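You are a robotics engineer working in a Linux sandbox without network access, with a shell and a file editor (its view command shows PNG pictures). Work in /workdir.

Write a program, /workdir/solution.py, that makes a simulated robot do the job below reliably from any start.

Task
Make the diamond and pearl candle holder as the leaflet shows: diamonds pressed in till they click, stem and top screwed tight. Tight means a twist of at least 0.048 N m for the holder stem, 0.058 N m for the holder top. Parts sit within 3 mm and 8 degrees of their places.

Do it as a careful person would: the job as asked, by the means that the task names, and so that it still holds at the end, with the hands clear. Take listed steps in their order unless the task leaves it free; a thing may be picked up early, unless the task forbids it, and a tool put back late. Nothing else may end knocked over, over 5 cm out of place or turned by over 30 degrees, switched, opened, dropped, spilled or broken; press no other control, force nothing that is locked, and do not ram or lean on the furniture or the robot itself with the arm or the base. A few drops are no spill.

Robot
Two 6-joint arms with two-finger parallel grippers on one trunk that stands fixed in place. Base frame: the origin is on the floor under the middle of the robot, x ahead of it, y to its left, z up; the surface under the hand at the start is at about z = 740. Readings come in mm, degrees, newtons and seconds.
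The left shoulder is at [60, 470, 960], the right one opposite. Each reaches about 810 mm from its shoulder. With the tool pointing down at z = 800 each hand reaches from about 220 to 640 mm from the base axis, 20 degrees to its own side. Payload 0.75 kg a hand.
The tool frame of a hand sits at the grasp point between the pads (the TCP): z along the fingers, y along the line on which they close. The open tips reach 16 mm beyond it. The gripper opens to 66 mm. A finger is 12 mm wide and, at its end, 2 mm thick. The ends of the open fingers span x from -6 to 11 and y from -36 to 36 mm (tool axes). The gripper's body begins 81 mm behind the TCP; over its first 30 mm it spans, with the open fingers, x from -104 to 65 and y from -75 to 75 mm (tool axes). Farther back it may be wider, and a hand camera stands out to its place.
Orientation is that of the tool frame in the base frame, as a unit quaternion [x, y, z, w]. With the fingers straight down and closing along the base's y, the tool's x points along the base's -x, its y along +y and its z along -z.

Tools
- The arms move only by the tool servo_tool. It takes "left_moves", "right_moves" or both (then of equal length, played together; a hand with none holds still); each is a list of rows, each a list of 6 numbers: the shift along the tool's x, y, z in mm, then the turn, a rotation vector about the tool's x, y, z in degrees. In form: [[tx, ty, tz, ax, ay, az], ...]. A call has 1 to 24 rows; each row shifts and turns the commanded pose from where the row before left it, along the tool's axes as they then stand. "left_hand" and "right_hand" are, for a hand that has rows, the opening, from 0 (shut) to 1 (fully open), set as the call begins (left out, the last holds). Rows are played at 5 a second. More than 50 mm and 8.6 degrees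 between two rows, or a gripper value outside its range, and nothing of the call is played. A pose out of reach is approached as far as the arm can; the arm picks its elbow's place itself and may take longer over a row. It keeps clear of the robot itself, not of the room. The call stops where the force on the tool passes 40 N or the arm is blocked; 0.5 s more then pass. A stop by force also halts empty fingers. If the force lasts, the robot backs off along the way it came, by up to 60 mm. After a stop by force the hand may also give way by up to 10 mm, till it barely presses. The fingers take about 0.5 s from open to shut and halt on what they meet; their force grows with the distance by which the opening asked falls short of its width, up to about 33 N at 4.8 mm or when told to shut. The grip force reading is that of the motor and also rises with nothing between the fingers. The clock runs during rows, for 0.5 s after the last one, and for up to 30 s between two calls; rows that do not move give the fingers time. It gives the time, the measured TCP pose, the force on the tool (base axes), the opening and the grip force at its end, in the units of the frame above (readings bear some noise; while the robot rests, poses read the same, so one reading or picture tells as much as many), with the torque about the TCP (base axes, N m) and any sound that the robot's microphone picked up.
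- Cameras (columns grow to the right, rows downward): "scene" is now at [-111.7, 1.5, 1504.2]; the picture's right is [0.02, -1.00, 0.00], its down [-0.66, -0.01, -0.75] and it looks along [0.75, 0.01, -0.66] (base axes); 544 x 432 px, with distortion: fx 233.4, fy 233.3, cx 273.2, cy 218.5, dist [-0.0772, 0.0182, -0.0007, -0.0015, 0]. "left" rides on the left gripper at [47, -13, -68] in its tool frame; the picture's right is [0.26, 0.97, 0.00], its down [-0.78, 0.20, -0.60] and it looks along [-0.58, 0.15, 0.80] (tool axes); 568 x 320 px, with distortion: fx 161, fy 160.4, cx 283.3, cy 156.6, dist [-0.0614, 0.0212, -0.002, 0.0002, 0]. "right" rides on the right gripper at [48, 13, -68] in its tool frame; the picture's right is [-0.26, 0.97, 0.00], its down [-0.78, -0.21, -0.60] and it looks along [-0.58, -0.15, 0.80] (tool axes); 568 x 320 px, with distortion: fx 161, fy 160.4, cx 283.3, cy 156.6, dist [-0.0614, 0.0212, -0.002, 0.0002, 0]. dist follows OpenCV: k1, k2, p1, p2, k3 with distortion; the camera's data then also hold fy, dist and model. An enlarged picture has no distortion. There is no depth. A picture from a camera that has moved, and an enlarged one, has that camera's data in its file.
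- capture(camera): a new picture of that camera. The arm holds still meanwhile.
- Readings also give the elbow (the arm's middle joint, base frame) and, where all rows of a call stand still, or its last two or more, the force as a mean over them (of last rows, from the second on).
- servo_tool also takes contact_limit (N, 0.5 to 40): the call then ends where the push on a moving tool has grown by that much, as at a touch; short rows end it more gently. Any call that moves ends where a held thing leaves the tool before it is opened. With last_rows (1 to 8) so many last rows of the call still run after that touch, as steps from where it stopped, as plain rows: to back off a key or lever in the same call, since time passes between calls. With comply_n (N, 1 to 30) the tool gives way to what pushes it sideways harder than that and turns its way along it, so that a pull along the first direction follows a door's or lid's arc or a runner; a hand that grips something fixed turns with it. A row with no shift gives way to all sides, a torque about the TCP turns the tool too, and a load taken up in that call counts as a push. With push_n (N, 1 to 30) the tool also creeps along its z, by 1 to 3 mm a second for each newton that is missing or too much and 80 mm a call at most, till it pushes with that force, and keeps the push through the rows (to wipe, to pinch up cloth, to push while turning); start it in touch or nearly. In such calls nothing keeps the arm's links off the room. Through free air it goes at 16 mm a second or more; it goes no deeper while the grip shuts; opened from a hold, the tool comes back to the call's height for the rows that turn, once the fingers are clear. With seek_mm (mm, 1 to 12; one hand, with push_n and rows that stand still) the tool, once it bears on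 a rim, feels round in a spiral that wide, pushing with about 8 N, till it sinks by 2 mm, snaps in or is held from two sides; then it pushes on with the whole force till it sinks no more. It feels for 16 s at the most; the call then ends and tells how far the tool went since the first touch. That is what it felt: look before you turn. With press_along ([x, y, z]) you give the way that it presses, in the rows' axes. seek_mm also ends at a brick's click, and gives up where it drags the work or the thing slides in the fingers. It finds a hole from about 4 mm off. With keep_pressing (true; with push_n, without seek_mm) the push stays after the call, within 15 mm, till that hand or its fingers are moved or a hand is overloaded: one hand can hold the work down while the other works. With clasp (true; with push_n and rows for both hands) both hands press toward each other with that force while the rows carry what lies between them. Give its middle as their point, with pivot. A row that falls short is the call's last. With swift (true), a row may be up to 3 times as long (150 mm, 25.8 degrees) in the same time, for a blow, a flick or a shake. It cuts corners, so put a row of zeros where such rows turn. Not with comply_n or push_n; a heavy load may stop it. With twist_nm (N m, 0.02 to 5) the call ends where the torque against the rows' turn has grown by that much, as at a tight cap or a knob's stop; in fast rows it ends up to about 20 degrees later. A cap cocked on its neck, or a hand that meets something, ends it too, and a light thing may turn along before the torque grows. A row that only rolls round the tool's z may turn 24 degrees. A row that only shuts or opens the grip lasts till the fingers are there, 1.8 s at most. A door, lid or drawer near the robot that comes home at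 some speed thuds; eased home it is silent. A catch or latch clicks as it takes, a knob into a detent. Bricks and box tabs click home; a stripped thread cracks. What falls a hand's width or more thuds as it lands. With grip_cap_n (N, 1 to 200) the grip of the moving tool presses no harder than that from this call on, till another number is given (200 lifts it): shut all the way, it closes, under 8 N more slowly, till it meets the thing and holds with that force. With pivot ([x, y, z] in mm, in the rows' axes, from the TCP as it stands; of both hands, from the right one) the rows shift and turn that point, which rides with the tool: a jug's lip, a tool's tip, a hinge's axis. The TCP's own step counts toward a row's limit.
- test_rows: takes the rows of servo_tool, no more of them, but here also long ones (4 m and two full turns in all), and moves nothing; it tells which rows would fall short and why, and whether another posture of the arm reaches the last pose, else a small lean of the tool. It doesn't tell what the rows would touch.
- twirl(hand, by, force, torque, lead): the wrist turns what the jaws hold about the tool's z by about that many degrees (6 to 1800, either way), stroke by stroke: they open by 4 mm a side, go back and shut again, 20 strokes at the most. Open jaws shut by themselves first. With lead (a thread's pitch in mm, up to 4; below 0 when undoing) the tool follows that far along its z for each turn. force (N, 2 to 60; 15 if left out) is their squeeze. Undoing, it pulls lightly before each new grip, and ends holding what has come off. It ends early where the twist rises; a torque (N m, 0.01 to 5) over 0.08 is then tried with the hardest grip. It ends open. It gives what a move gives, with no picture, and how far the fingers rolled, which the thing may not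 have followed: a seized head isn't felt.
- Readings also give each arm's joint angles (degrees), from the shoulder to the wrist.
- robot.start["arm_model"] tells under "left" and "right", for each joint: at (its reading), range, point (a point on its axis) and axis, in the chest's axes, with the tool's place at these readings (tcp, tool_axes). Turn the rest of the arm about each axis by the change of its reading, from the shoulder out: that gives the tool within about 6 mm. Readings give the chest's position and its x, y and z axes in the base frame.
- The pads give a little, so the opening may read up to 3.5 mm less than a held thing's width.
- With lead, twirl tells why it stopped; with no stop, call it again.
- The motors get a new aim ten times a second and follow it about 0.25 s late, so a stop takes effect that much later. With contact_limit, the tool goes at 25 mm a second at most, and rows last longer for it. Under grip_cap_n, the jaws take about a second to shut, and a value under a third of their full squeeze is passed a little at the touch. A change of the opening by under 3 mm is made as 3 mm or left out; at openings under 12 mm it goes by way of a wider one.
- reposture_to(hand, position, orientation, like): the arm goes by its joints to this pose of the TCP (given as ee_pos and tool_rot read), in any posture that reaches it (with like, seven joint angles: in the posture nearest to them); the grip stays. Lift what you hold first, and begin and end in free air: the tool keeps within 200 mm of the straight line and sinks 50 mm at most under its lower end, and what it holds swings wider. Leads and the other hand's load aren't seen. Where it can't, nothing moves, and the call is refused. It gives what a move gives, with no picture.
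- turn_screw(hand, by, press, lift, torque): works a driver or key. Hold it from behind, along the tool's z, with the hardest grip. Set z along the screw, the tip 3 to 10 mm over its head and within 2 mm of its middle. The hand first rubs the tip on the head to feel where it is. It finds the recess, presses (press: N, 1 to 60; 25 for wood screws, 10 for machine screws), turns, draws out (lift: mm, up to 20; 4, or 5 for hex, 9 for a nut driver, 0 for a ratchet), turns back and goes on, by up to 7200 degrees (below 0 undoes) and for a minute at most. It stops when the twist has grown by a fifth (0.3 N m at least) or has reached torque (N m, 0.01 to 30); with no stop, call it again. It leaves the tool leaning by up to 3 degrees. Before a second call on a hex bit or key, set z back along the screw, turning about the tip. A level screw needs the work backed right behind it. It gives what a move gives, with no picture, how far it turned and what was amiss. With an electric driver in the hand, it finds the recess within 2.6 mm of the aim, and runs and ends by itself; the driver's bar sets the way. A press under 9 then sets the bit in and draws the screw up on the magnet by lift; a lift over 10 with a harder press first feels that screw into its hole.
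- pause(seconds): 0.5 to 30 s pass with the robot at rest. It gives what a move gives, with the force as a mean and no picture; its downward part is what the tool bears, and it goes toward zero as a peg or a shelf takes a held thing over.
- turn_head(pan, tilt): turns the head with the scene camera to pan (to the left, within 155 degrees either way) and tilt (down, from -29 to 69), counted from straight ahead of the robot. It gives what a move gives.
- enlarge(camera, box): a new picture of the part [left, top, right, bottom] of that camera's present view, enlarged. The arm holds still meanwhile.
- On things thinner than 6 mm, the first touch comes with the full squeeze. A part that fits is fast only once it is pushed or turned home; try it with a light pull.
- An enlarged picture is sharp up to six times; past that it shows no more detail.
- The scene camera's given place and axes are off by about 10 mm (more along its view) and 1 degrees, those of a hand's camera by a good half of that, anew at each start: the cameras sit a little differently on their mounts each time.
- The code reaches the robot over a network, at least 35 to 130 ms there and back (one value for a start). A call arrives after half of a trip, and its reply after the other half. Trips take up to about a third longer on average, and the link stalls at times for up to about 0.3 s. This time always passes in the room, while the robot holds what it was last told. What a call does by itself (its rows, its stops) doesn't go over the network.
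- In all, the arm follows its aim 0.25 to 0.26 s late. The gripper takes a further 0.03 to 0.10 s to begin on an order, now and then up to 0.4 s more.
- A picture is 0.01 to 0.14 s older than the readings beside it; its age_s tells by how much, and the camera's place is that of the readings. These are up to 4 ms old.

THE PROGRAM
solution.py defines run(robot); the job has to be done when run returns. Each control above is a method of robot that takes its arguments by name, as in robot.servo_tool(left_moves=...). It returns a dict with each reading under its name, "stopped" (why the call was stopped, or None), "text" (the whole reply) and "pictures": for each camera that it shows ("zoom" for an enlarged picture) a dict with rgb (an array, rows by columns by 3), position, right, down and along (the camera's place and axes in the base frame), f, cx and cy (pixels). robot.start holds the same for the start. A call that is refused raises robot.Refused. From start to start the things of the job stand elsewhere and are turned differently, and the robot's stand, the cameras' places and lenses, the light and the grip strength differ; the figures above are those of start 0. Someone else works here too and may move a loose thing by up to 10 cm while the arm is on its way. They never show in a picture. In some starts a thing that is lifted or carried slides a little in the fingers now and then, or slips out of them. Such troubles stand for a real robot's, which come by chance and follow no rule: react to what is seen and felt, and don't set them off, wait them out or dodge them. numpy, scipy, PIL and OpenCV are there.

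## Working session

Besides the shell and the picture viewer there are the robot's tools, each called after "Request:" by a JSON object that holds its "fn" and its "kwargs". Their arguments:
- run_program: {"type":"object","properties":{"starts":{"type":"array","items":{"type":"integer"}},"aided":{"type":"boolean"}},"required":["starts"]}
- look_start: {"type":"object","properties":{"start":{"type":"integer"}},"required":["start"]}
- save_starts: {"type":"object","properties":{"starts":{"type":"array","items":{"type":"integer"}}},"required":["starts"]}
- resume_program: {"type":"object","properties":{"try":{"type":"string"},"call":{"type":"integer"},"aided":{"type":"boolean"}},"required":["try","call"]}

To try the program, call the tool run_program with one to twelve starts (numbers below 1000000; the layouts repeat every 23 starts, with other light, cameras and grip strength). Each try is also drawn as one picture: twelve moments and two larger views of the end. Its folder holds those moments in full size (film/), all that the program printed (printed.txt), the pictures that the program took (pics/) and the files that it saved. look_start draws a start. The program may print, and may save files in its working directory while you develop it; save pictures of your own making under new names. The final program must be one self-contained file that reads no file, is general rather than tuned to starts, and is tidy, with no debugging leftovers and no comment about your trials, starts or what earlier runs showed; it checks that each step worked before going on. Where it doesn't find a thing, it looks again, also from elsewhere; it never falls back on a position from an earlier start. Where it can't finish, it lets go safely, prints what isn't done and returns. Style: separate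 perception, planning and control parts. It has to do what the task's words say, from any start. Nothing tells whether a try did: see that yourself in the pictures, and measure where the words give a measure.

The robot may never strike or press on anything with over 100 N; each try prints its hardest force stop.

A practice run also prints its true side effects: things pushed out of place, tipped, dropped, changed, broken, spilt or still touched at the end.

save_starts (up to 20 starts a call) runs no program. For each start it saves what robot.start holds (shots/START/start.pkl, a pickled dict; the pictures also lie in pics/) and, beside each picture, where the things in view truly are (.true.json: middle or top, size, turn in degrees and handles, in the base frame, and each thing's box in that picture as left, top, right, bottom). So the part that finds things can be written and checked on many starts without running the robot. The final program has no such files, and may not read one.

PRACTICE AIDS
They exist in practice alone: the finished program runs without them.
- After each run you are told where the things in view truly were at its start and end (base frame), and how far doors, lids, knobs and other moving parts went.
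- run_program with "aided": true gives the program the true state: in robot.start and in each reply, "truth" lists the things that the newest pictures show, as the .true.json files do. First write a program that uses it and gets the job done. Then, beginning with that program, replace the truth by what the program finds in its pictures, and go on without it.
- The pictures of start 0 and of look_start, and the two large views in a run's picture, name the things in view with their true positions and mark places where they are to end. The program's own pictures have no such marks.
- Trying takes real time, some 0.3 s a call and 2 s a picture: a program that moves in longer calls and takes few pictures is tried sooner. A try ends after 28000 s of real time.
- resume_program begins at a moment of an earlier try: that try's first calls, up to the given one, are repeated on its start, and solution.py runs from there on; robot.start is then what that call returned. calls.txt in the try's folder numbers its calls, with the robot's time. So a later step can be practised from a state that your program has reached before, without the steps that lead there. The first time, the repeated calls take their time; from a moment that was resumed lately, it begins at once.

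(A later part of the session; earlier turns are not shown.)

```bash
cd /workdir; cat runs/*3_start0/printed.txt | cut -c1-250 | head -80; ls runs/*3_start0/pics | wc
```

```text
s 0.0 [ 319.9  149.8 1018.6] [ 0.57  0.46 -0.11] [-0.6, 0.9, 0.6] [50.9, 11.1, 0.0, 83.6, 0.0, 86.2, 50.8] 65.9 None ['scene', 'right', 'left']
time: 1.2
left_ee_pos: [319.6, 149.6, 1018.6]
left_tool_rot: [0.001, 1.0, 0.005, -0.005]
left_force: [0.5, 0.6, -0.1]
left_mean force: [-0.69, 0.49, -0.43]
left_wrist_torque: [0.03, -0.06, 0.04]
left_finger_gap: 65.9
left_grip_force: 0.0
left_joint angles: [50.9, 11.1, 0.0, 83.5, 0.1, 86.2, 50.7]
left_elbow: [133.0, 380.1, 1242.8]
right_ee_pos: [375.6, -181.4, 1010.8]
right_tool_rot: [-0.003, 1.0, -0.004, -0.004]
right_force: [2.1, 2.1, 1.4]
right_mean force: [2.04, 2.06, 1.29]
right_wrist_torque: [-0.16, 0.12, 0.01]
right_finger_gap: 65.9
right_grip_force: 0.1
right_joint angles: [42.5, 14.2, 0.0, 80.7, 0.0, 85.9, 42.1]
right_elbow: [157.2, -381.1, 1236.1]
left joints allow a turn about the tool's z of: [220.0, -120.0]
chest position: [0.1, 0.1, 960.0]
chest axes: [[1.0, 0.0, 0.0], [0.0, 1.0, 0.0], [0.0, 0.0, 1.0]]
head pan, tilt: [0.9, 41.4]
dict_keys(['stopped', 'text', 'time', 'left_ee_pos', 'left_tool_rot', 'left_force', 'left_mean force', 'left_wrist_torque', 'left_finger_gap', 'left_grip_force', 'left_joint angles', 'left_elbow', 'right_ee_pos', 'right_tool_rot', 'right_force', 'rig
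0 1.2 [ 319.6  149.6 1018.6] [ 0.57  0.57 -0.11] [0.5, 0.6, -0.1] [50.9, 11.1, 0.0, 83.5, 0.1, 86.2, 50.7] 65.9 None []
0 2.4 [ 319.7  149.6 1018.6] [ 0.57  0.57 -0.11] [-0.4, 1.1, -1.2] [50.9, 11.1, 0.0, 83.5, 0.1, 86.2, 50.7] 65.9 None []
0 3.5 [ 319.7  149.6 1018.6] [ 0.57  0.57 -0.11] [-0.6, 0.1, -0.2] [50.9, 11.1, 0.0, 83.5, 0.1, 86.2, 50.7] 65.9 None []
0 4.7 [ 319.7  149.6 1018.6] [ 0.57  0.57 -0.11] [-0.2, -0.1, -0.9] [50.9, 11.1, 0.0, 83.5, 0.2, 86.2, 50.7] 65.9 None []
[0, 30, 0] 5.5 [ 320.   178.7 1015.4] [1.03 1.03 0.  ] [5.4, -6.4, 1.3] [48.2, 7.4, 0.0, 89.3, 0.2, 84.9, 48.1] 65.9 None []
[0, 30, 0] 6.3 [ 318.5  208.4 1018. ] [0.92 1.03 0.  ] [6.6, -7.0, 2.2] [45.2, 3.0, 0.0, 94.4, 0.2, 84.0, 45.2] 65.9 None []
[0, -30, 0] 7.1 [ 317.3  182.6 1020.9] [ 0.46  0.57 -0.23] [-4.9, 5.7, -2.5] [48.1, 5.9, 0.0, 90.2, 0.2, 84.7, 47.8] 65.9 None []
[0, -30, 0] 7.9 [ 318.6  152.8 1021. ] [ 0.46  0.46 -0.34] [-4.9, 6.6, -2.8] [50.7, 10.4, 0.0, 84.2, 0.2, 86.2, 50.4] 65.9 None []
[0, 0, 30] 8.7 [319.7 151.5 995. ] [ 0.11  0.34 -0.23] [1.1, -0.1, 2.4] [50.7, 11.0, 0.0, 88.2, 0.2, 81.0, 50.4] 65.9 None []
[0, 0, -30] 9.4 [ 318.9  153.4 1011.7] [ 1.15  1.15 -0.23] [-2.1, 0.8, -4.2] [50.6, 11.1, 0.0, 85.0, 0.2, 85.5, 50.4] 65.9 None []
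[-30, 0, 0] 10.2 [ 348.2  153.  1019.3] [0.34 0.57 0.11] [-6.2, 6.8, -3.4] [47.7, 14.2, 0.0, 79.1, 0.2, 87.4, 47.7] 65.9 None []
[30, 0, 0] 11.0 [ 321.8  149.1 1013.4] [ 1.15  1.15 -0.34] [5.9, -8.1, 2.6] [50.7, 12.1, 0.0, 83.2, 0.2, 86.3, 50.3] 65.9 None []
[0, 1, 0] 11.8 [ 321.4  149.6 1013.1] [ 1.15  1.15 -0.34] [6.3, -8.7, 1.2] [50.7, 11.9, 0.0, 83.5, 0.2, 86.2, 50.3] 65.9 None []
[0, 1, 0] 12.6 [ 321.5  149.6 1013.2] [ 1.15  1.15 -0.34] [6.7, -8.2, 0.7] [50.7, 11.9, 0.0, 83.5, 0.2, 86.2, 50.3] 65.9 None []
[0, 1, 0] 13.4 [ 320.7  150.7 1013.1] [ 1.15  1.15 -0.23] [6.7, -9.6, 2.4] [50.7, 11.7, 0.0, 83.8, 0.2, 86.1, 50.3] 65.9 None []
[0, 1, 0] 14.2 [ 321.1  152.1 1013.2] [ 1.15  1.15 -0.23] [6.8, -8.7, 3.0] [50.5, 11.6, 0.0, 84.0, 0.2, 86.1, 50.3] 65.9 None []
[0, -1, 0] 14.9 [ 321.1  152.2 1013.2] [ 1.15  1.15 -0.23] [4.7, -7.2, 2.0] [50.5, 11.6, 0.0, 84.0, 0.2, 86.1, 50.3] 65.9 None []
[0, -1, 0] 15.7 [ 321.1  152.2 1013.3] [ 1.15  1.15 -0.23] [2.5, -2.2, -2.2] [50.5, 11.6, 0.0, 84.0, 0.2, 86.1, 50.3] 65.9 None []
[0, -1, 0] 16.5 [ 321.1  152.1 1013.5] [ 1.15  1.15 -0.11] [0.0, 0.0, -3.0] [50.5, 11.6, 0.0, 84.0, 0.2, 86.1, 50.3] 65.9 None []
[0, -1, 0] 17.3 [ 320.2  151.2 1013.8] [ 1.15  1.15 -0.11] [0.7, 0.0, -2.1] [50.7, 11.5, 0.0, 83.9, 0.2, 86.1, 50.5] 65.9 None []
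[0, 0, 1] 18.1 [ 320.  151. 1014.] [ 1.15  1.15 -0.11] [-0.6, 0.0, -2.2] [50.7, 11.5, 0.0, 83.9, 0.2, 86.1, 50.6] 65.9 None []
[0, 0, 1] 18.9 [ 319.9  150.7 1014.1] [ 1.03  1.15 -0.11] [0.3, -0.3, -0.1] [50.8, 11.5, 0.0, 83.9, 0.2, 86.1, 50.6] 65.9 None []
[0, 0, 1] 19.7 [ 320.   150.  1014.1] [ 0.92  1.03 -0.11] [2.3, -0.7, 0.8] [50.8, 11.5, 0.0, 83.9, 0.2, 85.9, 50.6] 65.9 None []
[0, 0, -1] 20.5 [ 320.   149.9 1014.1] [ 0.92  0.92 -0.11] [-0.2, -0.6, -1.1] [50.8, 11.5, 0.0, 83.9, 0.2, 85.9, 50.6] 65.9 None []
[0, 0, -1] 21.3 [ 320.   149.9 1014.3] [ 0.92  0.92 -0.11] [-0.4, 2.0, -3.2] [50.8, 11.5, 0.0, 83.9, 0.2, 85.9, 50.6] 65.9 None []
[0, 0, -1] 22.1 [ 320.1  149.8 1015.5] [ 0.92  1.03 -0.11] [-2.4, 2.8, -4.6] [50.8, 11.5, 0.0, 83.6, 0.2, 86.2, 50.6] 65.9 None []
p 23.7 [ 320.2  149.7 1015.9] [ 0.8   0.92 -0.11] [-3.0, 2.6, -3.1] [50.8, 11.5, 0.0, 83.6, 0.2, 86.2, 50.6] 65.9 None []
away 25.7 [ 319.2  427.6 1015.4] [-0.11  1.26 -0.11] [6.5, -0.6, 2.0] [9.1, -16.7, 0.0, 116.2, 0.3, 81.7, 8.9] 65.9 None []
dict_keys(['stopped', 'text', 'taken', 'truth', 'pictures']) taken
dict_keys(['stopped', 'text', '5.70 times; it has an f, cx and cy of its own', 'truth', 'pictures'])
{'stopped': None, 'text': 'left hand would fall short: row 3 (row 3: joint 2 at its end (1 is at the shoulder); short by 61.0 mm and 0.0 degrees; no clear posture reaches the last pose from here)', 'left hand would fall short': 'row 3 (row 3: joint 2
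     22      22     303
```

```bash
cd /workdir; ls runs/003_start0/pics; cat > tile.py <<'E'
import sys,cv2,numpy as np
# usage: tile.py out cols scale files...
out,cols,sc=sys.argv[1],int(sys.argv[2]),float(sys.argv[3])
fs=sys.argv[4:]
ims=[cv2.imread(f) for f in fs]
ims=[cv2.resize(i,None,fx=sc,fy=sc,interpolation=cv2.INTER_AREA if sc<1 else cv2.INTER_CUBIC) for i in ims]
H=max(i.shape[0] for i in ims);W=max(i.shape[1] for i in ims)
rows=(len(ims)+cols-1)//cols
o=np.zeros((rows*H,cols*W,3),np.uint8)
for k,(i,f) in enumerate(zip(ims,fs)):
    cv2.putText(i,f.split('/')[-1][:-4],(3,12),0,0.4,(0,255,255),1)
    o[k//cols*H:k//cols*H+i.shape[0],k%cols*W:k%cols*W+i.shape[1]]=i
cv2.imwrite(out,o)
E
python3 tile.py /tmp/m.png 3 1 runs/003_start0/pics/*zoom.png
```

```text
000_left.json
000_left.png
000_right.json
000_right.png
000_scene.json
000_scene.png
033_scene.json
033_scene.png
034_zoom.json
034_zoom.png
035_zoom.json
035_zoom.png
036_zoom.json
036_zoom.png
037_zoom.json
037_zoom.png
038_zoom.json
038_zoom.png
039_zoom.json
039_zoom.png
040_zoom.json
040_zoom.png
```

View /tmp/m.png

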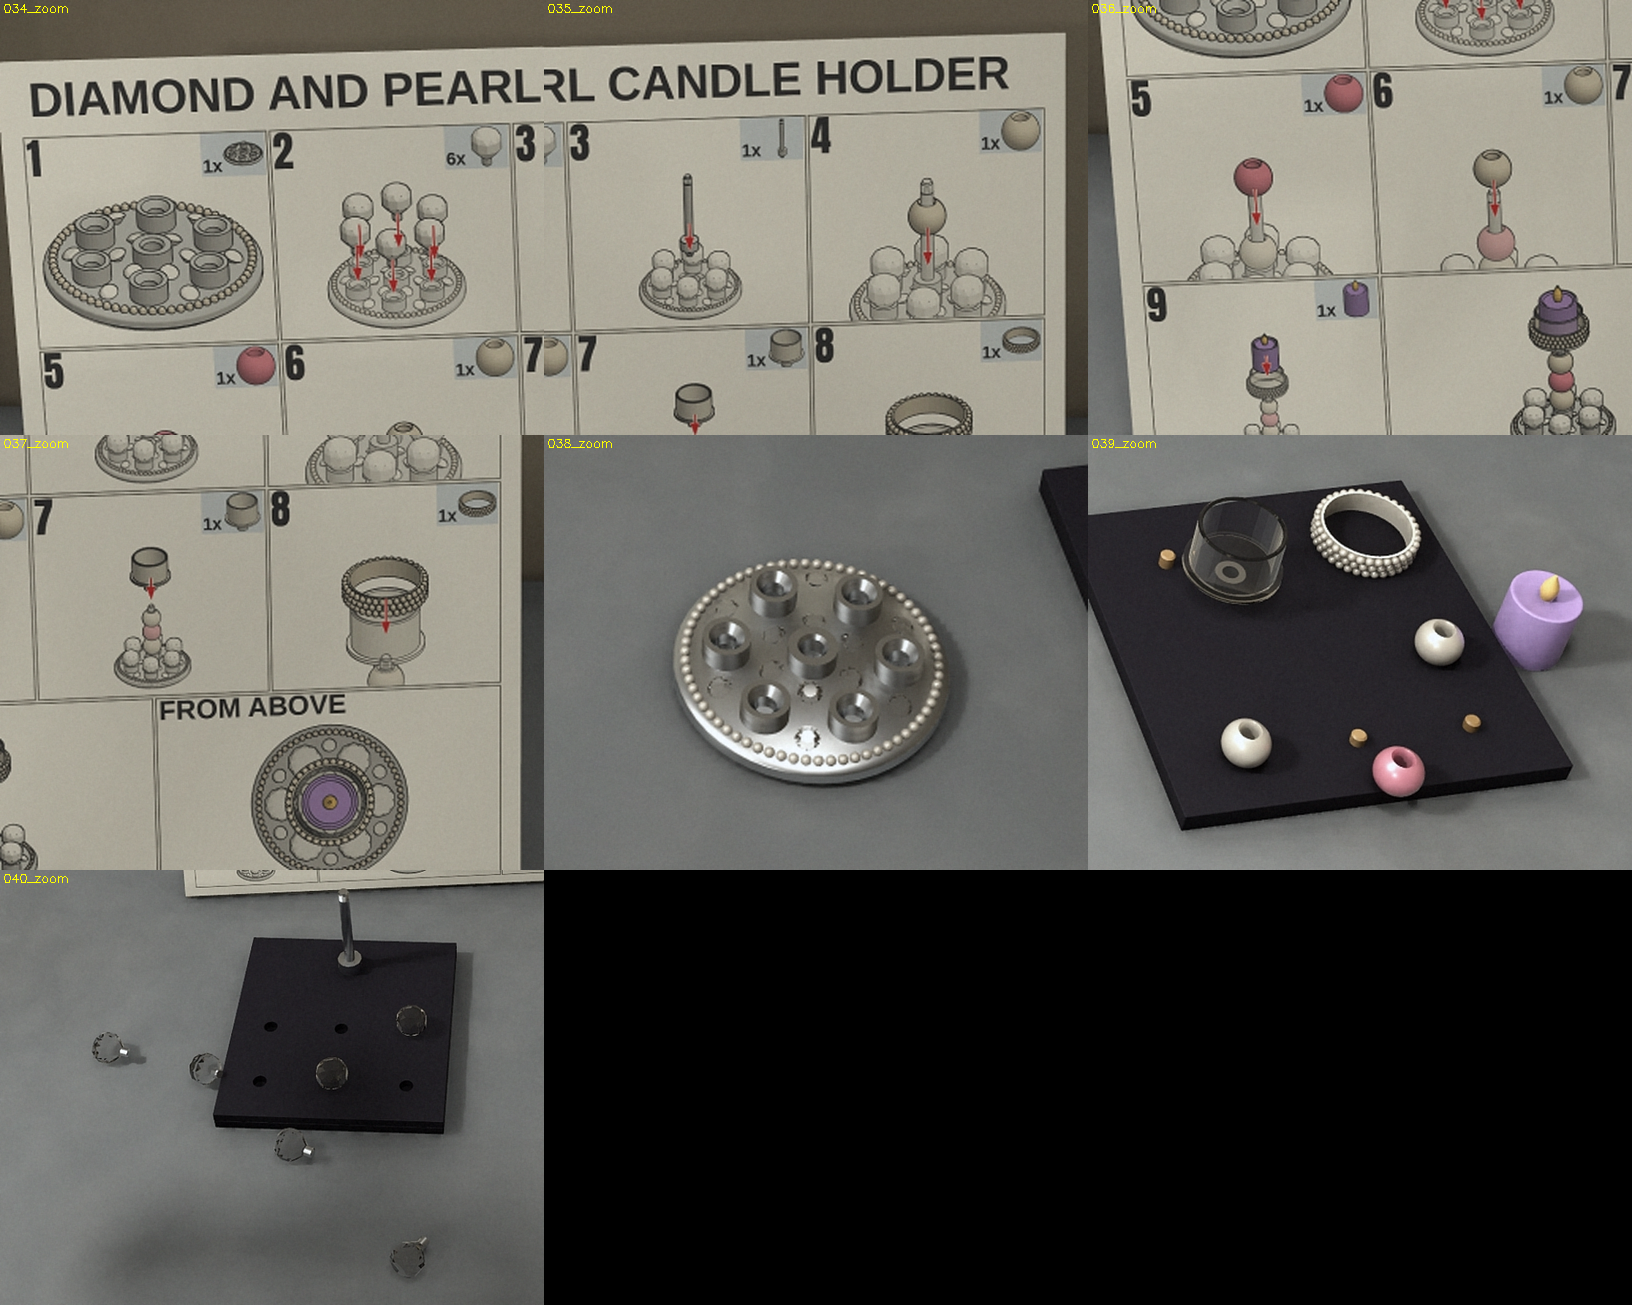

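```bash
mkdir -p /workdir/dev && cd /workdir && mv tile.py dev/ && cat > dev/xlib.py <<'E'
import numpy as np, pickle, time, cv2
from scipy.spatial.transform import Rotation as Rot
np.set_printoptions(precision=2,suppress=True,linewidth=200)
DOWN=np.diag([-1.,1,-1])
def rv(v): return Rot.from_rotvec(np.asarray(v,float),degrees=True).as_matrix()
def lg(R): return Rot.from_matrix(R).as_rotvec(degrees=True)
def ori(yaw=0,pitch=0,roll=0): return rv([0,0,yaw])@DOWN@rv([0,pitch,0])@rv([roll,0,0])
class X:
    def __init__(s,robot):
        s.robot=robot; s.log=[]; s.r=dict(robot.start); s.rec('start',{},robot.start)
        s.cmd={h:s.pose(h) for h in('left','right')}
    def rec(s,name,kw,r):
        d={k:v for k,v in r.items() if k not in('pictures','text')}
        d['pictures']={k:{a:b for a,b in v.items() if a!='rgb'} for k,v in r.get('pictures',{}).items()}
        s.log.append((name,kw,d,{h:c for h,c in getattr(s,'cmd',{}).items()}))
        if 'left_ee_pos' in r: s.r=r
    def call(s,name,**kw):
        r=getattr(s.robot,name)(**kw); s.rec(name,kw,r); return r
    def save(s): pickle.dump(s.log,open('log.pkl','wb'))
    def pose(s,h): return np.array(s.r[h+'_ee_pos']),Rot.from_quat(s.r[h+'_tool_rot']).as_matrix()
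    def rows(s,h,poses):
        p,R=s.cmd[h]; out=[]
        for q,S in poses:
            out.append([float(v) for v in np.r_[R.T@(q-p),lg(R.T@S)]]); p,R=q,S
        s.cmd[h]=(p,R); return out
    def path(s,h,poses,grip=None,**kw):
        for i in range(0,len(poses),24):
            k=dict(kw); k[h+'_moves']=s.rows(h,poses[i:i+24])
            if grip is not None: k[h+'_hand']=grip
            r=s.call('servo_tool',**k)
            if r['stopped']: print('STOPPED',r['stopped']); break
        return r
    def line(s,h,p,R=None,step=30,rstep=8):
        p0,R0=s.cmd[h]; p=np.array(p,float); R=R0 if R is None else R
        w=lg(R0.T@R); n=int(max(1,np.ceil(np.linalg.norm(p-p0)/step),np.ceil(np.linalg.norm(w)/rstep)))
        return [(p0+(p-p0)*k/n,R0@rv(w*k/n)) for k in range(1,n+1)]
    def go(s,h,p,R=None,grip=None,step=30,**kw): return s.path(h,s.line(h,p,R,step),grip,**kw)
    def show(s,h,tag=''):
        p,R=s.pose(h); c,C=s.cmd[h]
        print(tag,h,'t',s.r['time'],p,'err',p-c,lg(R@C.T),'F',s.r[h+'_force'],'q',s.r[h+'_joint angles'],'gap',s.r[h+'_finger_gap'],s.r[h+'_grip_force'])
    def truth(s,name): return [t for t in s.robot.start['truth'] if name in t['name']]
    def zoom_at(s,cam,P,size):
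        c=s.call('capture',camera=cam)['pictures'][cam] if cam not in s.__dict__.get('last',{}) else s.last[cam]
        v=np.array(P)-c['position']; x,y,z=v@c['right'],v@c['down'],v@c['along']
        u,w=c['cx']+c['f']*x/z,c['cy']+c['f']*y/z; H,W=c['rgb'].shape[:2]
        a=size/2;b=a*H/W
        u=np.clip(u,a,W-a);w=np.clip(w,b,H-b)
        return s.call('enlarge',camera=cam,box=[int(u-a),int(w-b),int(u+a),int(w+b)])
E
cat > dev/mk.sh <<'E'
#!/bin/bash
cat /workdir/dev/xlib.py "$1" > /workdir/solution.py
E
chmod +x dev/mk.sh
cat > dev/e1.py <<'E'
def run(robot):
    x=X(robot)
    x.go('right',[350,-450,950],ori())
    x.go('left',[400,150,950],ori(90))
    x.zoom_at('scene',[400,150,1020],130)
    x.go('left',[400,150,950],ori(0))
    x.zoom_at('scene',[400,150,1020],130)
    x.go('left',[506,285,800],ori()); x.show('left')
    x.zoom_at('left',[506,285,750],120)
    x.go('left',[423,141,800],ori()); x.show('left')
    x.zoom_at('left',[423,141,750],120)
    x.go('left',[474,121,800],ori()); x.show('left')
    x.zoom_at('left',[474,121,761],120)
    x.go('left',[474,121,880],ori());
    x.go('left',[584,118,870],ori()); x.show('left')
    x.zoom_at('left',[584,118,800],180)
    x.go('left',[350,450,950],ori())
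    x.go('right',[524,-93,900],ori())
    x.go('right',[524,-93,800],ori(),grip=0.3); x.show('right')
    x.zoom_at('right',[524,-93,750],180)
    x.go('right',[524,-93,850],ori(),grip=0)
    x.go('right',[566,-268,840],ori()); x.show('right')
    x.zoom_at('right',[566,-268,776],150)
    x.go('right',[602,-350,820],ori(),grip=1); x.show('right')
    x.zoom_at('right',[602,-350,759],150)
    x.go('right',[456,-255,820],ori(),grip=1); x.show('right')
    x.zoom_at('right',[456,-255,762],100)
    x.save()
E
dev/mk.sh dev/e1.py
```

```text
(no output)
```

Request:
{"fn": "run_program", "kwargs": {"starts": [0]}}

```text
start 0: the program ran to its end; ended at 32 s after 35 calls; force stops 0; side effects: none; picture: runs/004_start0/film.png
truly, at the start (base frame, mm): holder foot middle [524.0, -93.0, 749.0], turned 24.0 degrees; large white pearl middle [456.0, -255.0, 762.0], turned -80.0 degrees; large pink pearl middle [441.0, -326.0, 762.0], turned 176.0 degrees; large white pearl middle [522.0, -368.0, 762.0], turned -18.0 degrees; pearl band middle [602.0, -350.0, 759.0], turned -80.0 degrees; votive candle middle [540.0, -424.0, 767.0], turned 127.0 degrees; large diamond middle [506.0, 285.0, 750.0], turned -106.0 degrees; large diamond middle [474.0, 121.0, 761.0], turned -91.0 degrees; large diamond middle [344.0, 57.0, 750.0], turned -37.0 degrees; large diamond middle [486.0, 211.0, 753.0], turned 117.0 degrees; large diamond middle [423.0, 141.0, 750.0], turned -111.0 degrees; large diamond middle [523.0, 68.0, 761.0], turned -91.0 degrees; holder stem middle [584.0, 118.0, 793.0], turned -91.0 degrees; holder top middle [566.0, -268.0, 776.0], turned -34.0 degrees; pearl stand middle [535.0, -303.0, 750.0], turned -80.0 degrees; diamond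 stand middle [529.0, 120.0, 747.0], turned -91.0 degrees
truly, at the end (base frame, mm): holder foot middle [524.0, -93.0, 749.0], turned 24.0 degrees; large white pearl middle [456.0, -255.0, 762.0], turned -80.0 degrees; large pink pearl middle [441.0, -326.0, 762.0], turned 176.0 degrees; large white pearl middle [522.0, -368.0, 762.0], turned -18.0 degrees; pearl band middle [602.0, -350.0, 759.0], turned -80.0 degrees; votive candle middle [540.0, -424.0, 767.0], turned 127.0 degrees; large diamond middle [506.0, 285.0, 750.0], turned -106.0 degrees; large diamond middle [474.0, 121.0, 761.0], turned -91.0 degrees; large diamond middle [344.0, 57.0, 750.0], turned -37.0 degrees; large diamond middle [486.0, 211.0, 753.0], turned 117.0 degrees; large diamond middle [423.0, 141.0, 750.0], turned -111.0 degrees; large diamond middle [523.0, 68.0, 761.0], turned -91.0 degrees; holder stem middle [584.0, 118.0, 793.0], turned -91.0 degrees; holder top middle [566.0, -268.0, 776.0], turned -34.0 degrees; pearl stand middle [535.0, -303.0, 750.0], turned -80.0 degrees; diamond stand middle [529.0, 120.0, 747.0], turned -91.0 degrees
 left t 11.1 [502.1 283.  800. ] err [-3.9 -2.   0. ] [0.   0.69 0.34] F [-7.5, 2.9, 3.5] q [22.8, 37.5, 0.0, 85.2, 0.4, 58.0, 22.8] gap 65.9 0.1
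 left t 13.0 [422.4 139.6 803.2] err [-0.6 -1.4  3.2] [-0.23  0.34 -0.11] F [-7.7, 6.6, 0.6] q [42.2, 38.6, 0.0, 82.4, 0.4, 59.2, 41.9] gap 65.9 0.0
 left t 14.2 [470.9 119.6 803. ] err [-3.1 -1.4  3. ] [-0.11  0.34  0.34] F [-8.8, 7.6, 1.4] q [40.4, 48.1, 0.0, 64.1, 0.3, 68.0, 40.5] gap 65.9 0.2
 left t 16.8 [541.4 118.4 881.2] err [-42.6   0.4  11.2] [-0.69 -0.46  0.34] F [-1.1, 0.3, 1.6] q [36.0, 65.8, 0.0, 14.1, 0.4, 99.3, 36.4] gap 65.9 0.0
 right t 25.6 [ 520.1 -100.1  808.3] err [-3.9 -7.1  8.3] [ 0.34 -0.34 -0.11] F [0.8, 0.2, 3.2] q [38.7, 61.3, 0.0, 37.1, 0.2, 81.1, 38.7] gap 20.5 0.0
 right t 28.8 [ 559.4 -276.2  827.8] err [ -6.6  -8.2 -12.2] [-0.11  1.49 -0.34] F [13.7, 5.8, -2.7] q [21.0, 46.0, 0.0, 63.1, 0.5, 72.4, 21.2] gap 0.0 23.2
 right t 30.3 [ 595.5 -358.3  818.8] err [-6.5 -8.3 -1.2] [ 0.46  0.34 -0.34] F [-11.8, -2.9, 1.3] q [11.6, 48.3, 0.0, 60.4, 0.6, 71.5, 11.6] gap 65.9 0.0
 right t 32.2 [ 448.4 -261.8  812. ] err [-7.6 -6.8 -8. ] [-0.23  1.26  0.23] F [8.1, 4.3, -4.1] q [28.0, 30.3, 0.0, 96.0, 0.4, 55.0, 27.5] gap 65.9 0.0
```

```bash
cd /workdir; d=$(ls -d runs/* | tail -1); ls $d $d/pics | tr '\n' ' '; python3 dev/tile.py /tmp/m.png 3 1 $(ls $d/pics/*.png | grep -v 000_ | grep -v scene)
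```

```text
runs/004_start0: calls.txt film film.png log.pkl pics printed.txt solution.py  runs/004_start0/pics: 000_left.json 000_left.png 000_right.json 000_right.png 000_scene.json 000_scene.png 004_scene.json 004_scene.png 005_zoom.json 005_zoom.png 007_scene.json 007_scene.png 008_zoom.json 008_zoom.png 010_left.json 010_left.png 011_zoom.json 011_zoom.png 013_left.json 013_left.png 014_zoom.json 014_zoom.png 017_left.json 017_left.png 018_zoom.json 018_zoom.png 021_left.json 021_left.png 022_zoom.json 022_zoom.png 028_right.json 028_right.png 029_zoom.json 029_zoom.png 032_right.json 032_right.png 033_zoom.json 033_zoom.png 035_right.json 035_right.png 036_zoom.json 036_zoom.png 039_right.json 039_right.png 040_zoom.json 040_zoom.png 
```

View /tmp/m.png

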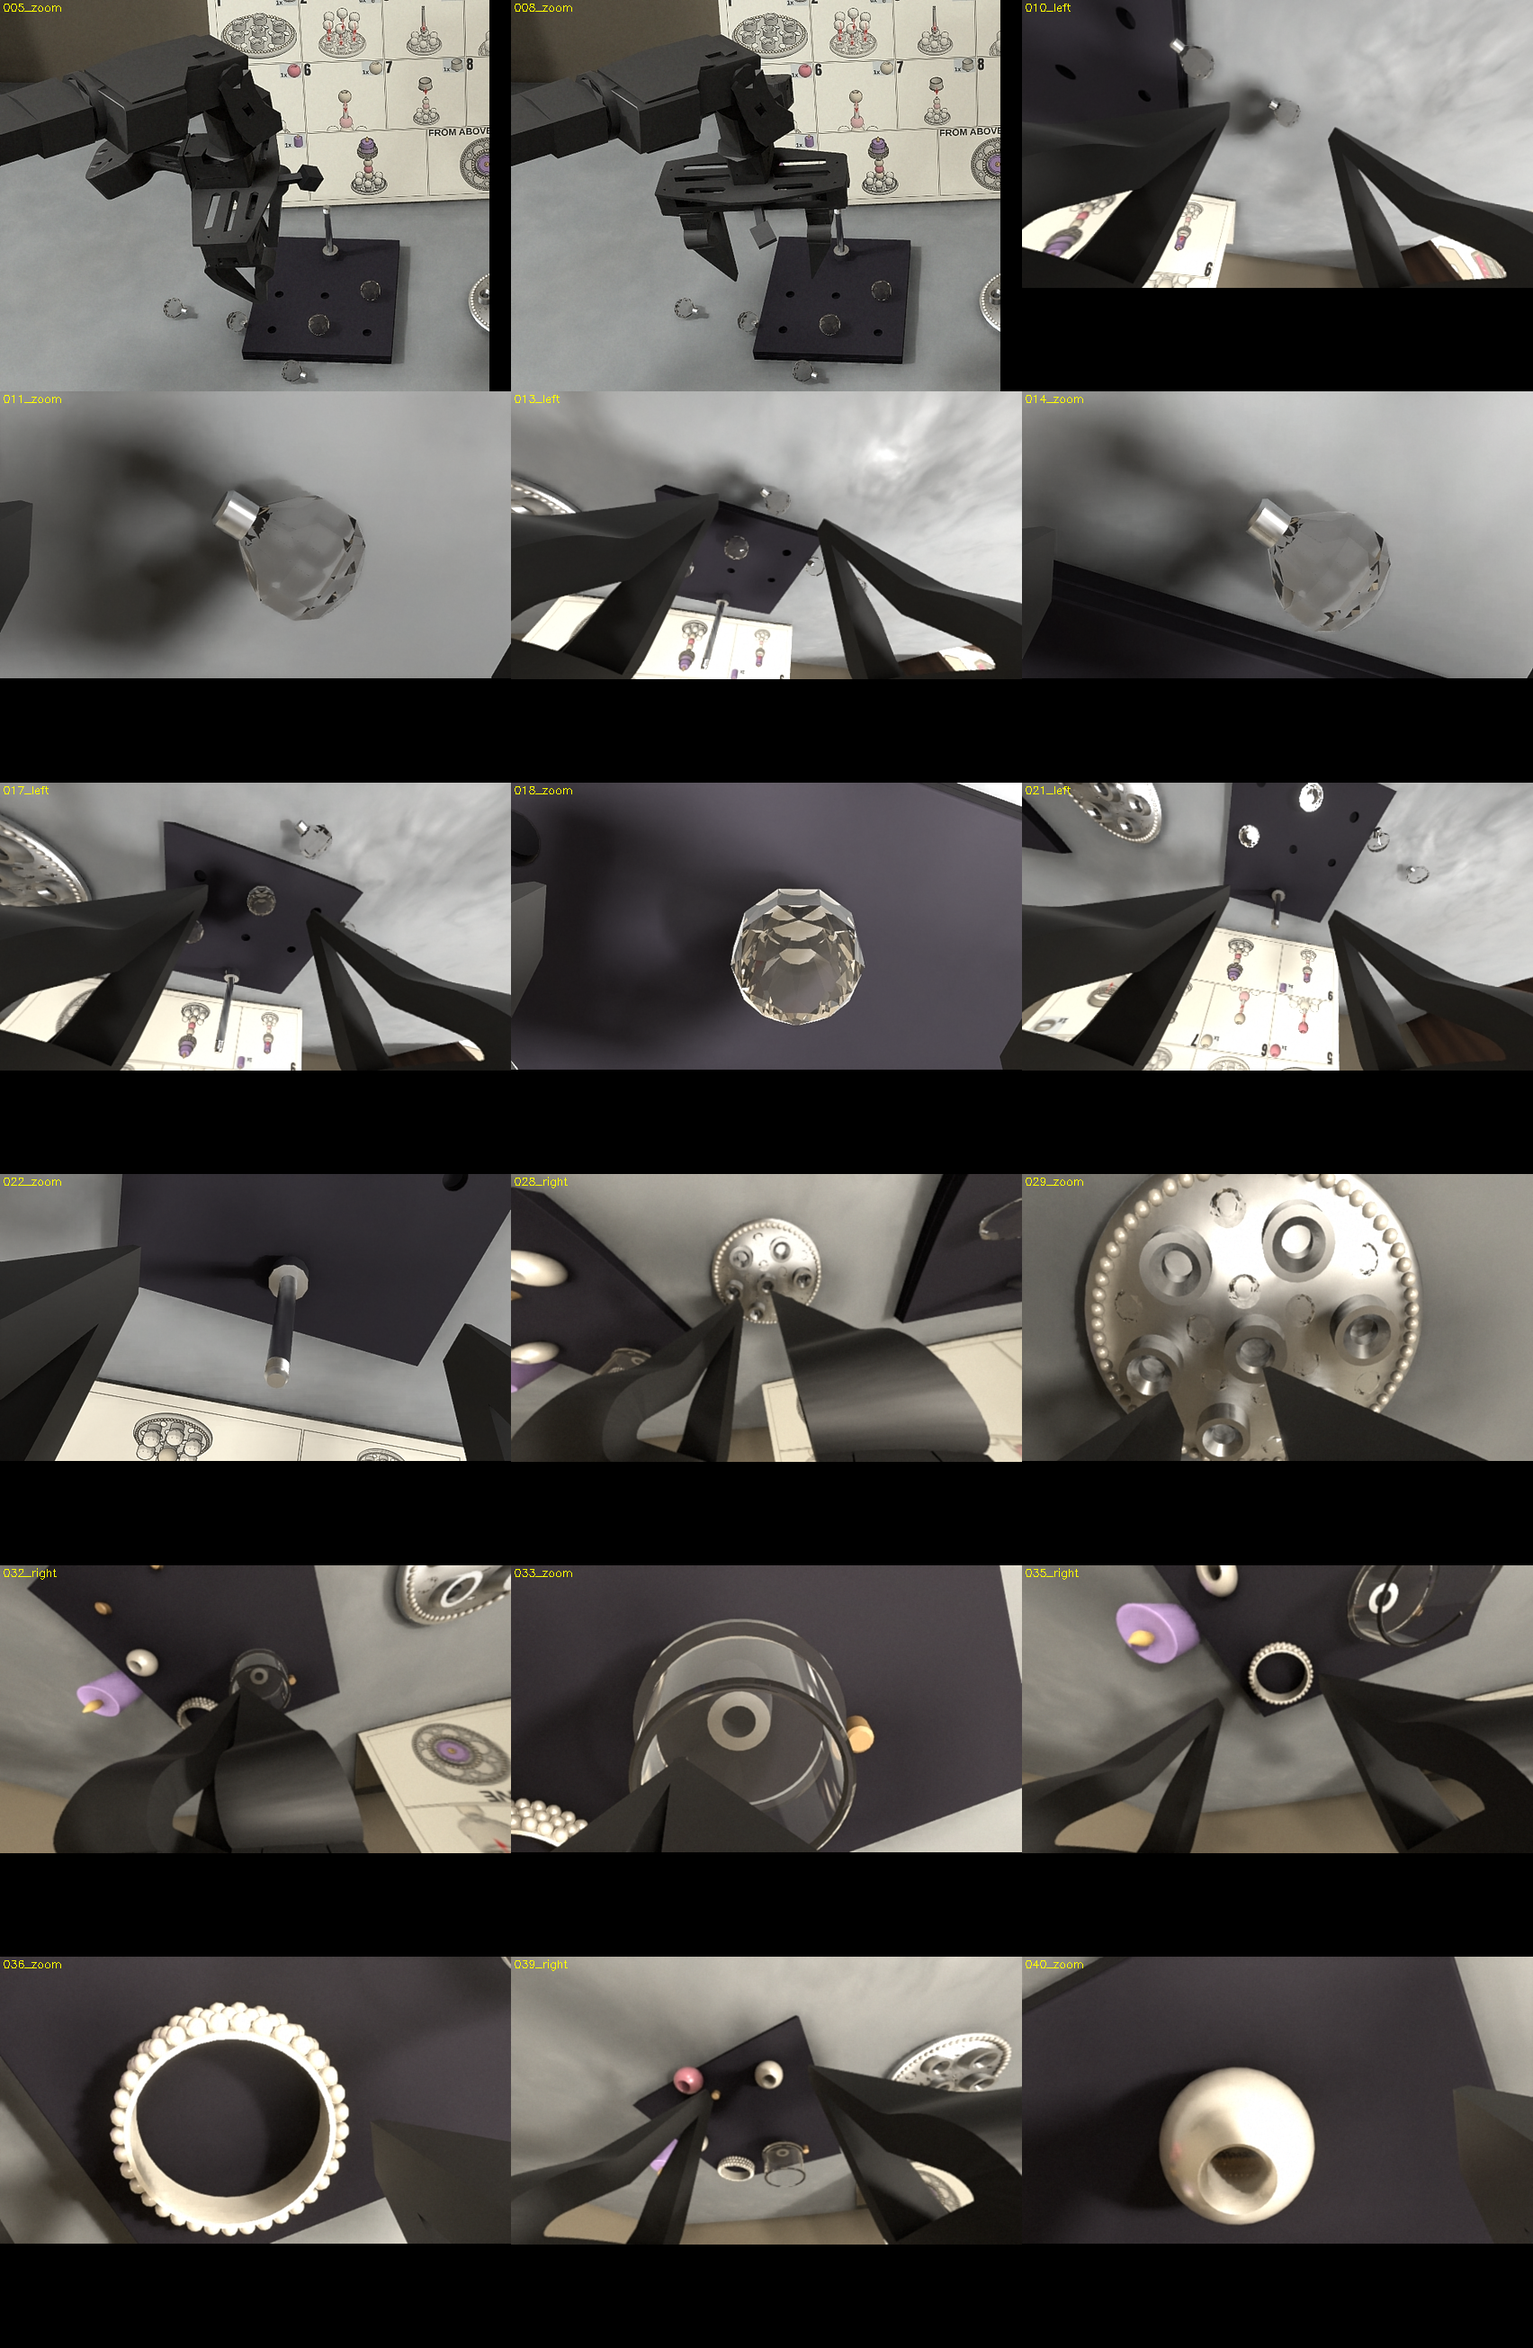

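```bash
cd /workdir; cat > dev/kin.py <<'E'
import numpy as np
from scipy.spatial.transform import Rotation as Rot
def rodr(w):
    a=np.linalg.norm(w)
    if a<1e-12: return np.eye(3)
    k=w/a; K=np.array([[0,-k[2],k[1]],[k[2],0,-k[0]],[-k[1],k[0],0]])
    return np.eye(3)+np.sin(a)*K+(1-np.cos(a))*K@K
USED=[0,1,3,4,5,6]
class Kin:
    def __init__(s,m,chest=(0,0,960)):
        s.at=np.array(m['at'])[USED]; s.pt=np.array(m['point'])[USED]+chest
        s.ax=np.array(m['axis'])[USED]; s.ax/=np.linalg.norm(s.ax,axis=1)[:,None]
        s.tcp=np.array(m['tcp'])+chest; s.R=Rot.from_matrix(np.array(m['tool_axes']).T).as_matrix()
        s.rng=np.array(m['range'])[USED]
    def fk(s,q,jac=False):
        R=np.eye(3);t=np.zeros(3);ax=[];pt=[]
        for a,p,d in zip(s.ax,s.pt,np.radians(q-s.at)):
            ax.append(R@a);pt.append(R@p+t)
            S=rodr(a*d); t=t+R@(p-S@p); R=R@S
        p=R@s.tcp+t; ax=np.array(ax);pt=np.array(pt)
        if jac: return p,R@s.R,np.vstack([np.cross(ax,p-pt).T,ax.T]),pt
        return p,R@s.R
    def ik(s,p,R,q):
        q=np.array(q,float)
        for i in range(30):
            a,A,J,_=s.fk(q,True)
            e=np.r_[p-a,Rot.from_matrix(R@A.T).as_rotvec()]
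            d=np.degrees(np.linalg.lstsq(J,e,rcond=None)[0]); q=q+d*min(1,10/abs(d).max())
            if abs(d).max()<1e-4: break
        return q
E
cat > dev/e2.py <<'E'
def run(robot):
    x=X(robot); rng=np.random.default_rng(1)
    x.go('right',[300,-480,950],ori())
    for h,sg,nm in(('left',1,'diamond stand'),('right',-1,'pearl stand')):
        T=np.array(x.truth(nm)[0]['centre'])
        sh=np.array([60,470*sg,960.])
        n=0
        while n<22:
            yaw=rng.uniform(-80,80)-sg*25; pitch=rng.uniform(-40,15); roll=rng.uniform(-15,15)
            R=ori(yaw,-pitch,roll) if n>3 else ori(yaw)
            d=rng.uniform(190,270)
            view=R@np.array([-0.2,0.1*sg,1]); view/=np.linalg.norm(view)
            p=T-view*d-R@np.array([47,-13*sg,-68])
            w=p-200*R[:,2]
            if np.linalg.norm(w-sh)>585 or p[2]<(875 if sg>0 else 840) or np.linalg.norm(w-sh)<300: continue
            x.go(h,p,R); x.call('pause',seconds=0.5); x.show(h)
            x.call('capture',camera=h)
            if n%2==0:
                c=x.cmd[h]; ps=[]
                for k in range(12):
                    a=(-1)**k*(1-k/12.)
                    ps.append((c[0]+a*np.array([5,0,7]),c[1]@rv(np.array([1,1,1.])*a)))
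                x.path(h,ps+[c]); x.show(h,'   dither')
                x.call('pause',seconds=2); x.show(h,'   pause ')
            n+=1
        x.go(h,[300,480*sg,950],ori())
    x.save()
E
dev/mk.sh dev/e2.py; python3 - <<'E'
import sys; sys.path.insert(0,'dev')
from kin import *; import pickle
np.set_printoptions(precision=2,suppress=True,linewidth=200)
L=pickle.load(open('runs/004_start0/log.pkl','rb'))
for h in('left','right'):
    m=L[0][2]['arm_model'][h]; K=Kin(m)
    p,R,J,pt=K.fk(np.zeros(6),True); print(pt,J[3:].T,p,R,sep='\n')
    for n,kw,r,c in L[::4]:
        if h+'_ee_pos' in r:
            q=np.array(r[h+'_joint angles'])[USED]; print(K.fk(q)[0]-r[h+'_ee_pos'],end=' ')
E
```

```text
[[  60.    470.    912.  ]
 [  60.    470.    960.  ]
 [ 119.51  469.98 1260.03]
 [ 119.58  469.97 1460.11]
 [ 119.53  469.99 1560.04]
 [ 119.5   470.03 1664.75]]
[[ 0.  0. -1.]
 [ 0.  1.  0.]
 [ 0.  1.  0.]
 [-0. -0. -1.]
 [ 0.  1.  0.]
 [ 0.  0. -1.]]
[ 119.45  469.95 1759.76]
[[ 1.  0. -0.]
 [-0.  1. -0.]
 [ 0.  0.  1.]]
[0.03 0.36 0.06] [-0.11 -0.13  0.01] [[  60.   -470.    911.9 ]
 [  60.   -470.    960.  ]
 [ 119.55 -469.96 1259.97]
 [ 119.51 -469.95 1459.94]
 [ 119.48 -469.99 1559.89]
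 [ 119.43 -469.94 1664.7 ]]
[[ 0.  0.  1.]
 [ 0.  1.  0.]
 [ 0.  1.  0.]
 [-0.  0.  1.]
 [ 0.  1. -0.]
 [ 0.  0.  1.]]
[ 119.33 -469.96 1759.71]
[[ 1. -0. -0.]
 [ 0.  1.  0.]
 [ 0. -0.  1.]]
[-0.55 -0.    0.04] [0.48 0.22 0.29] 
```

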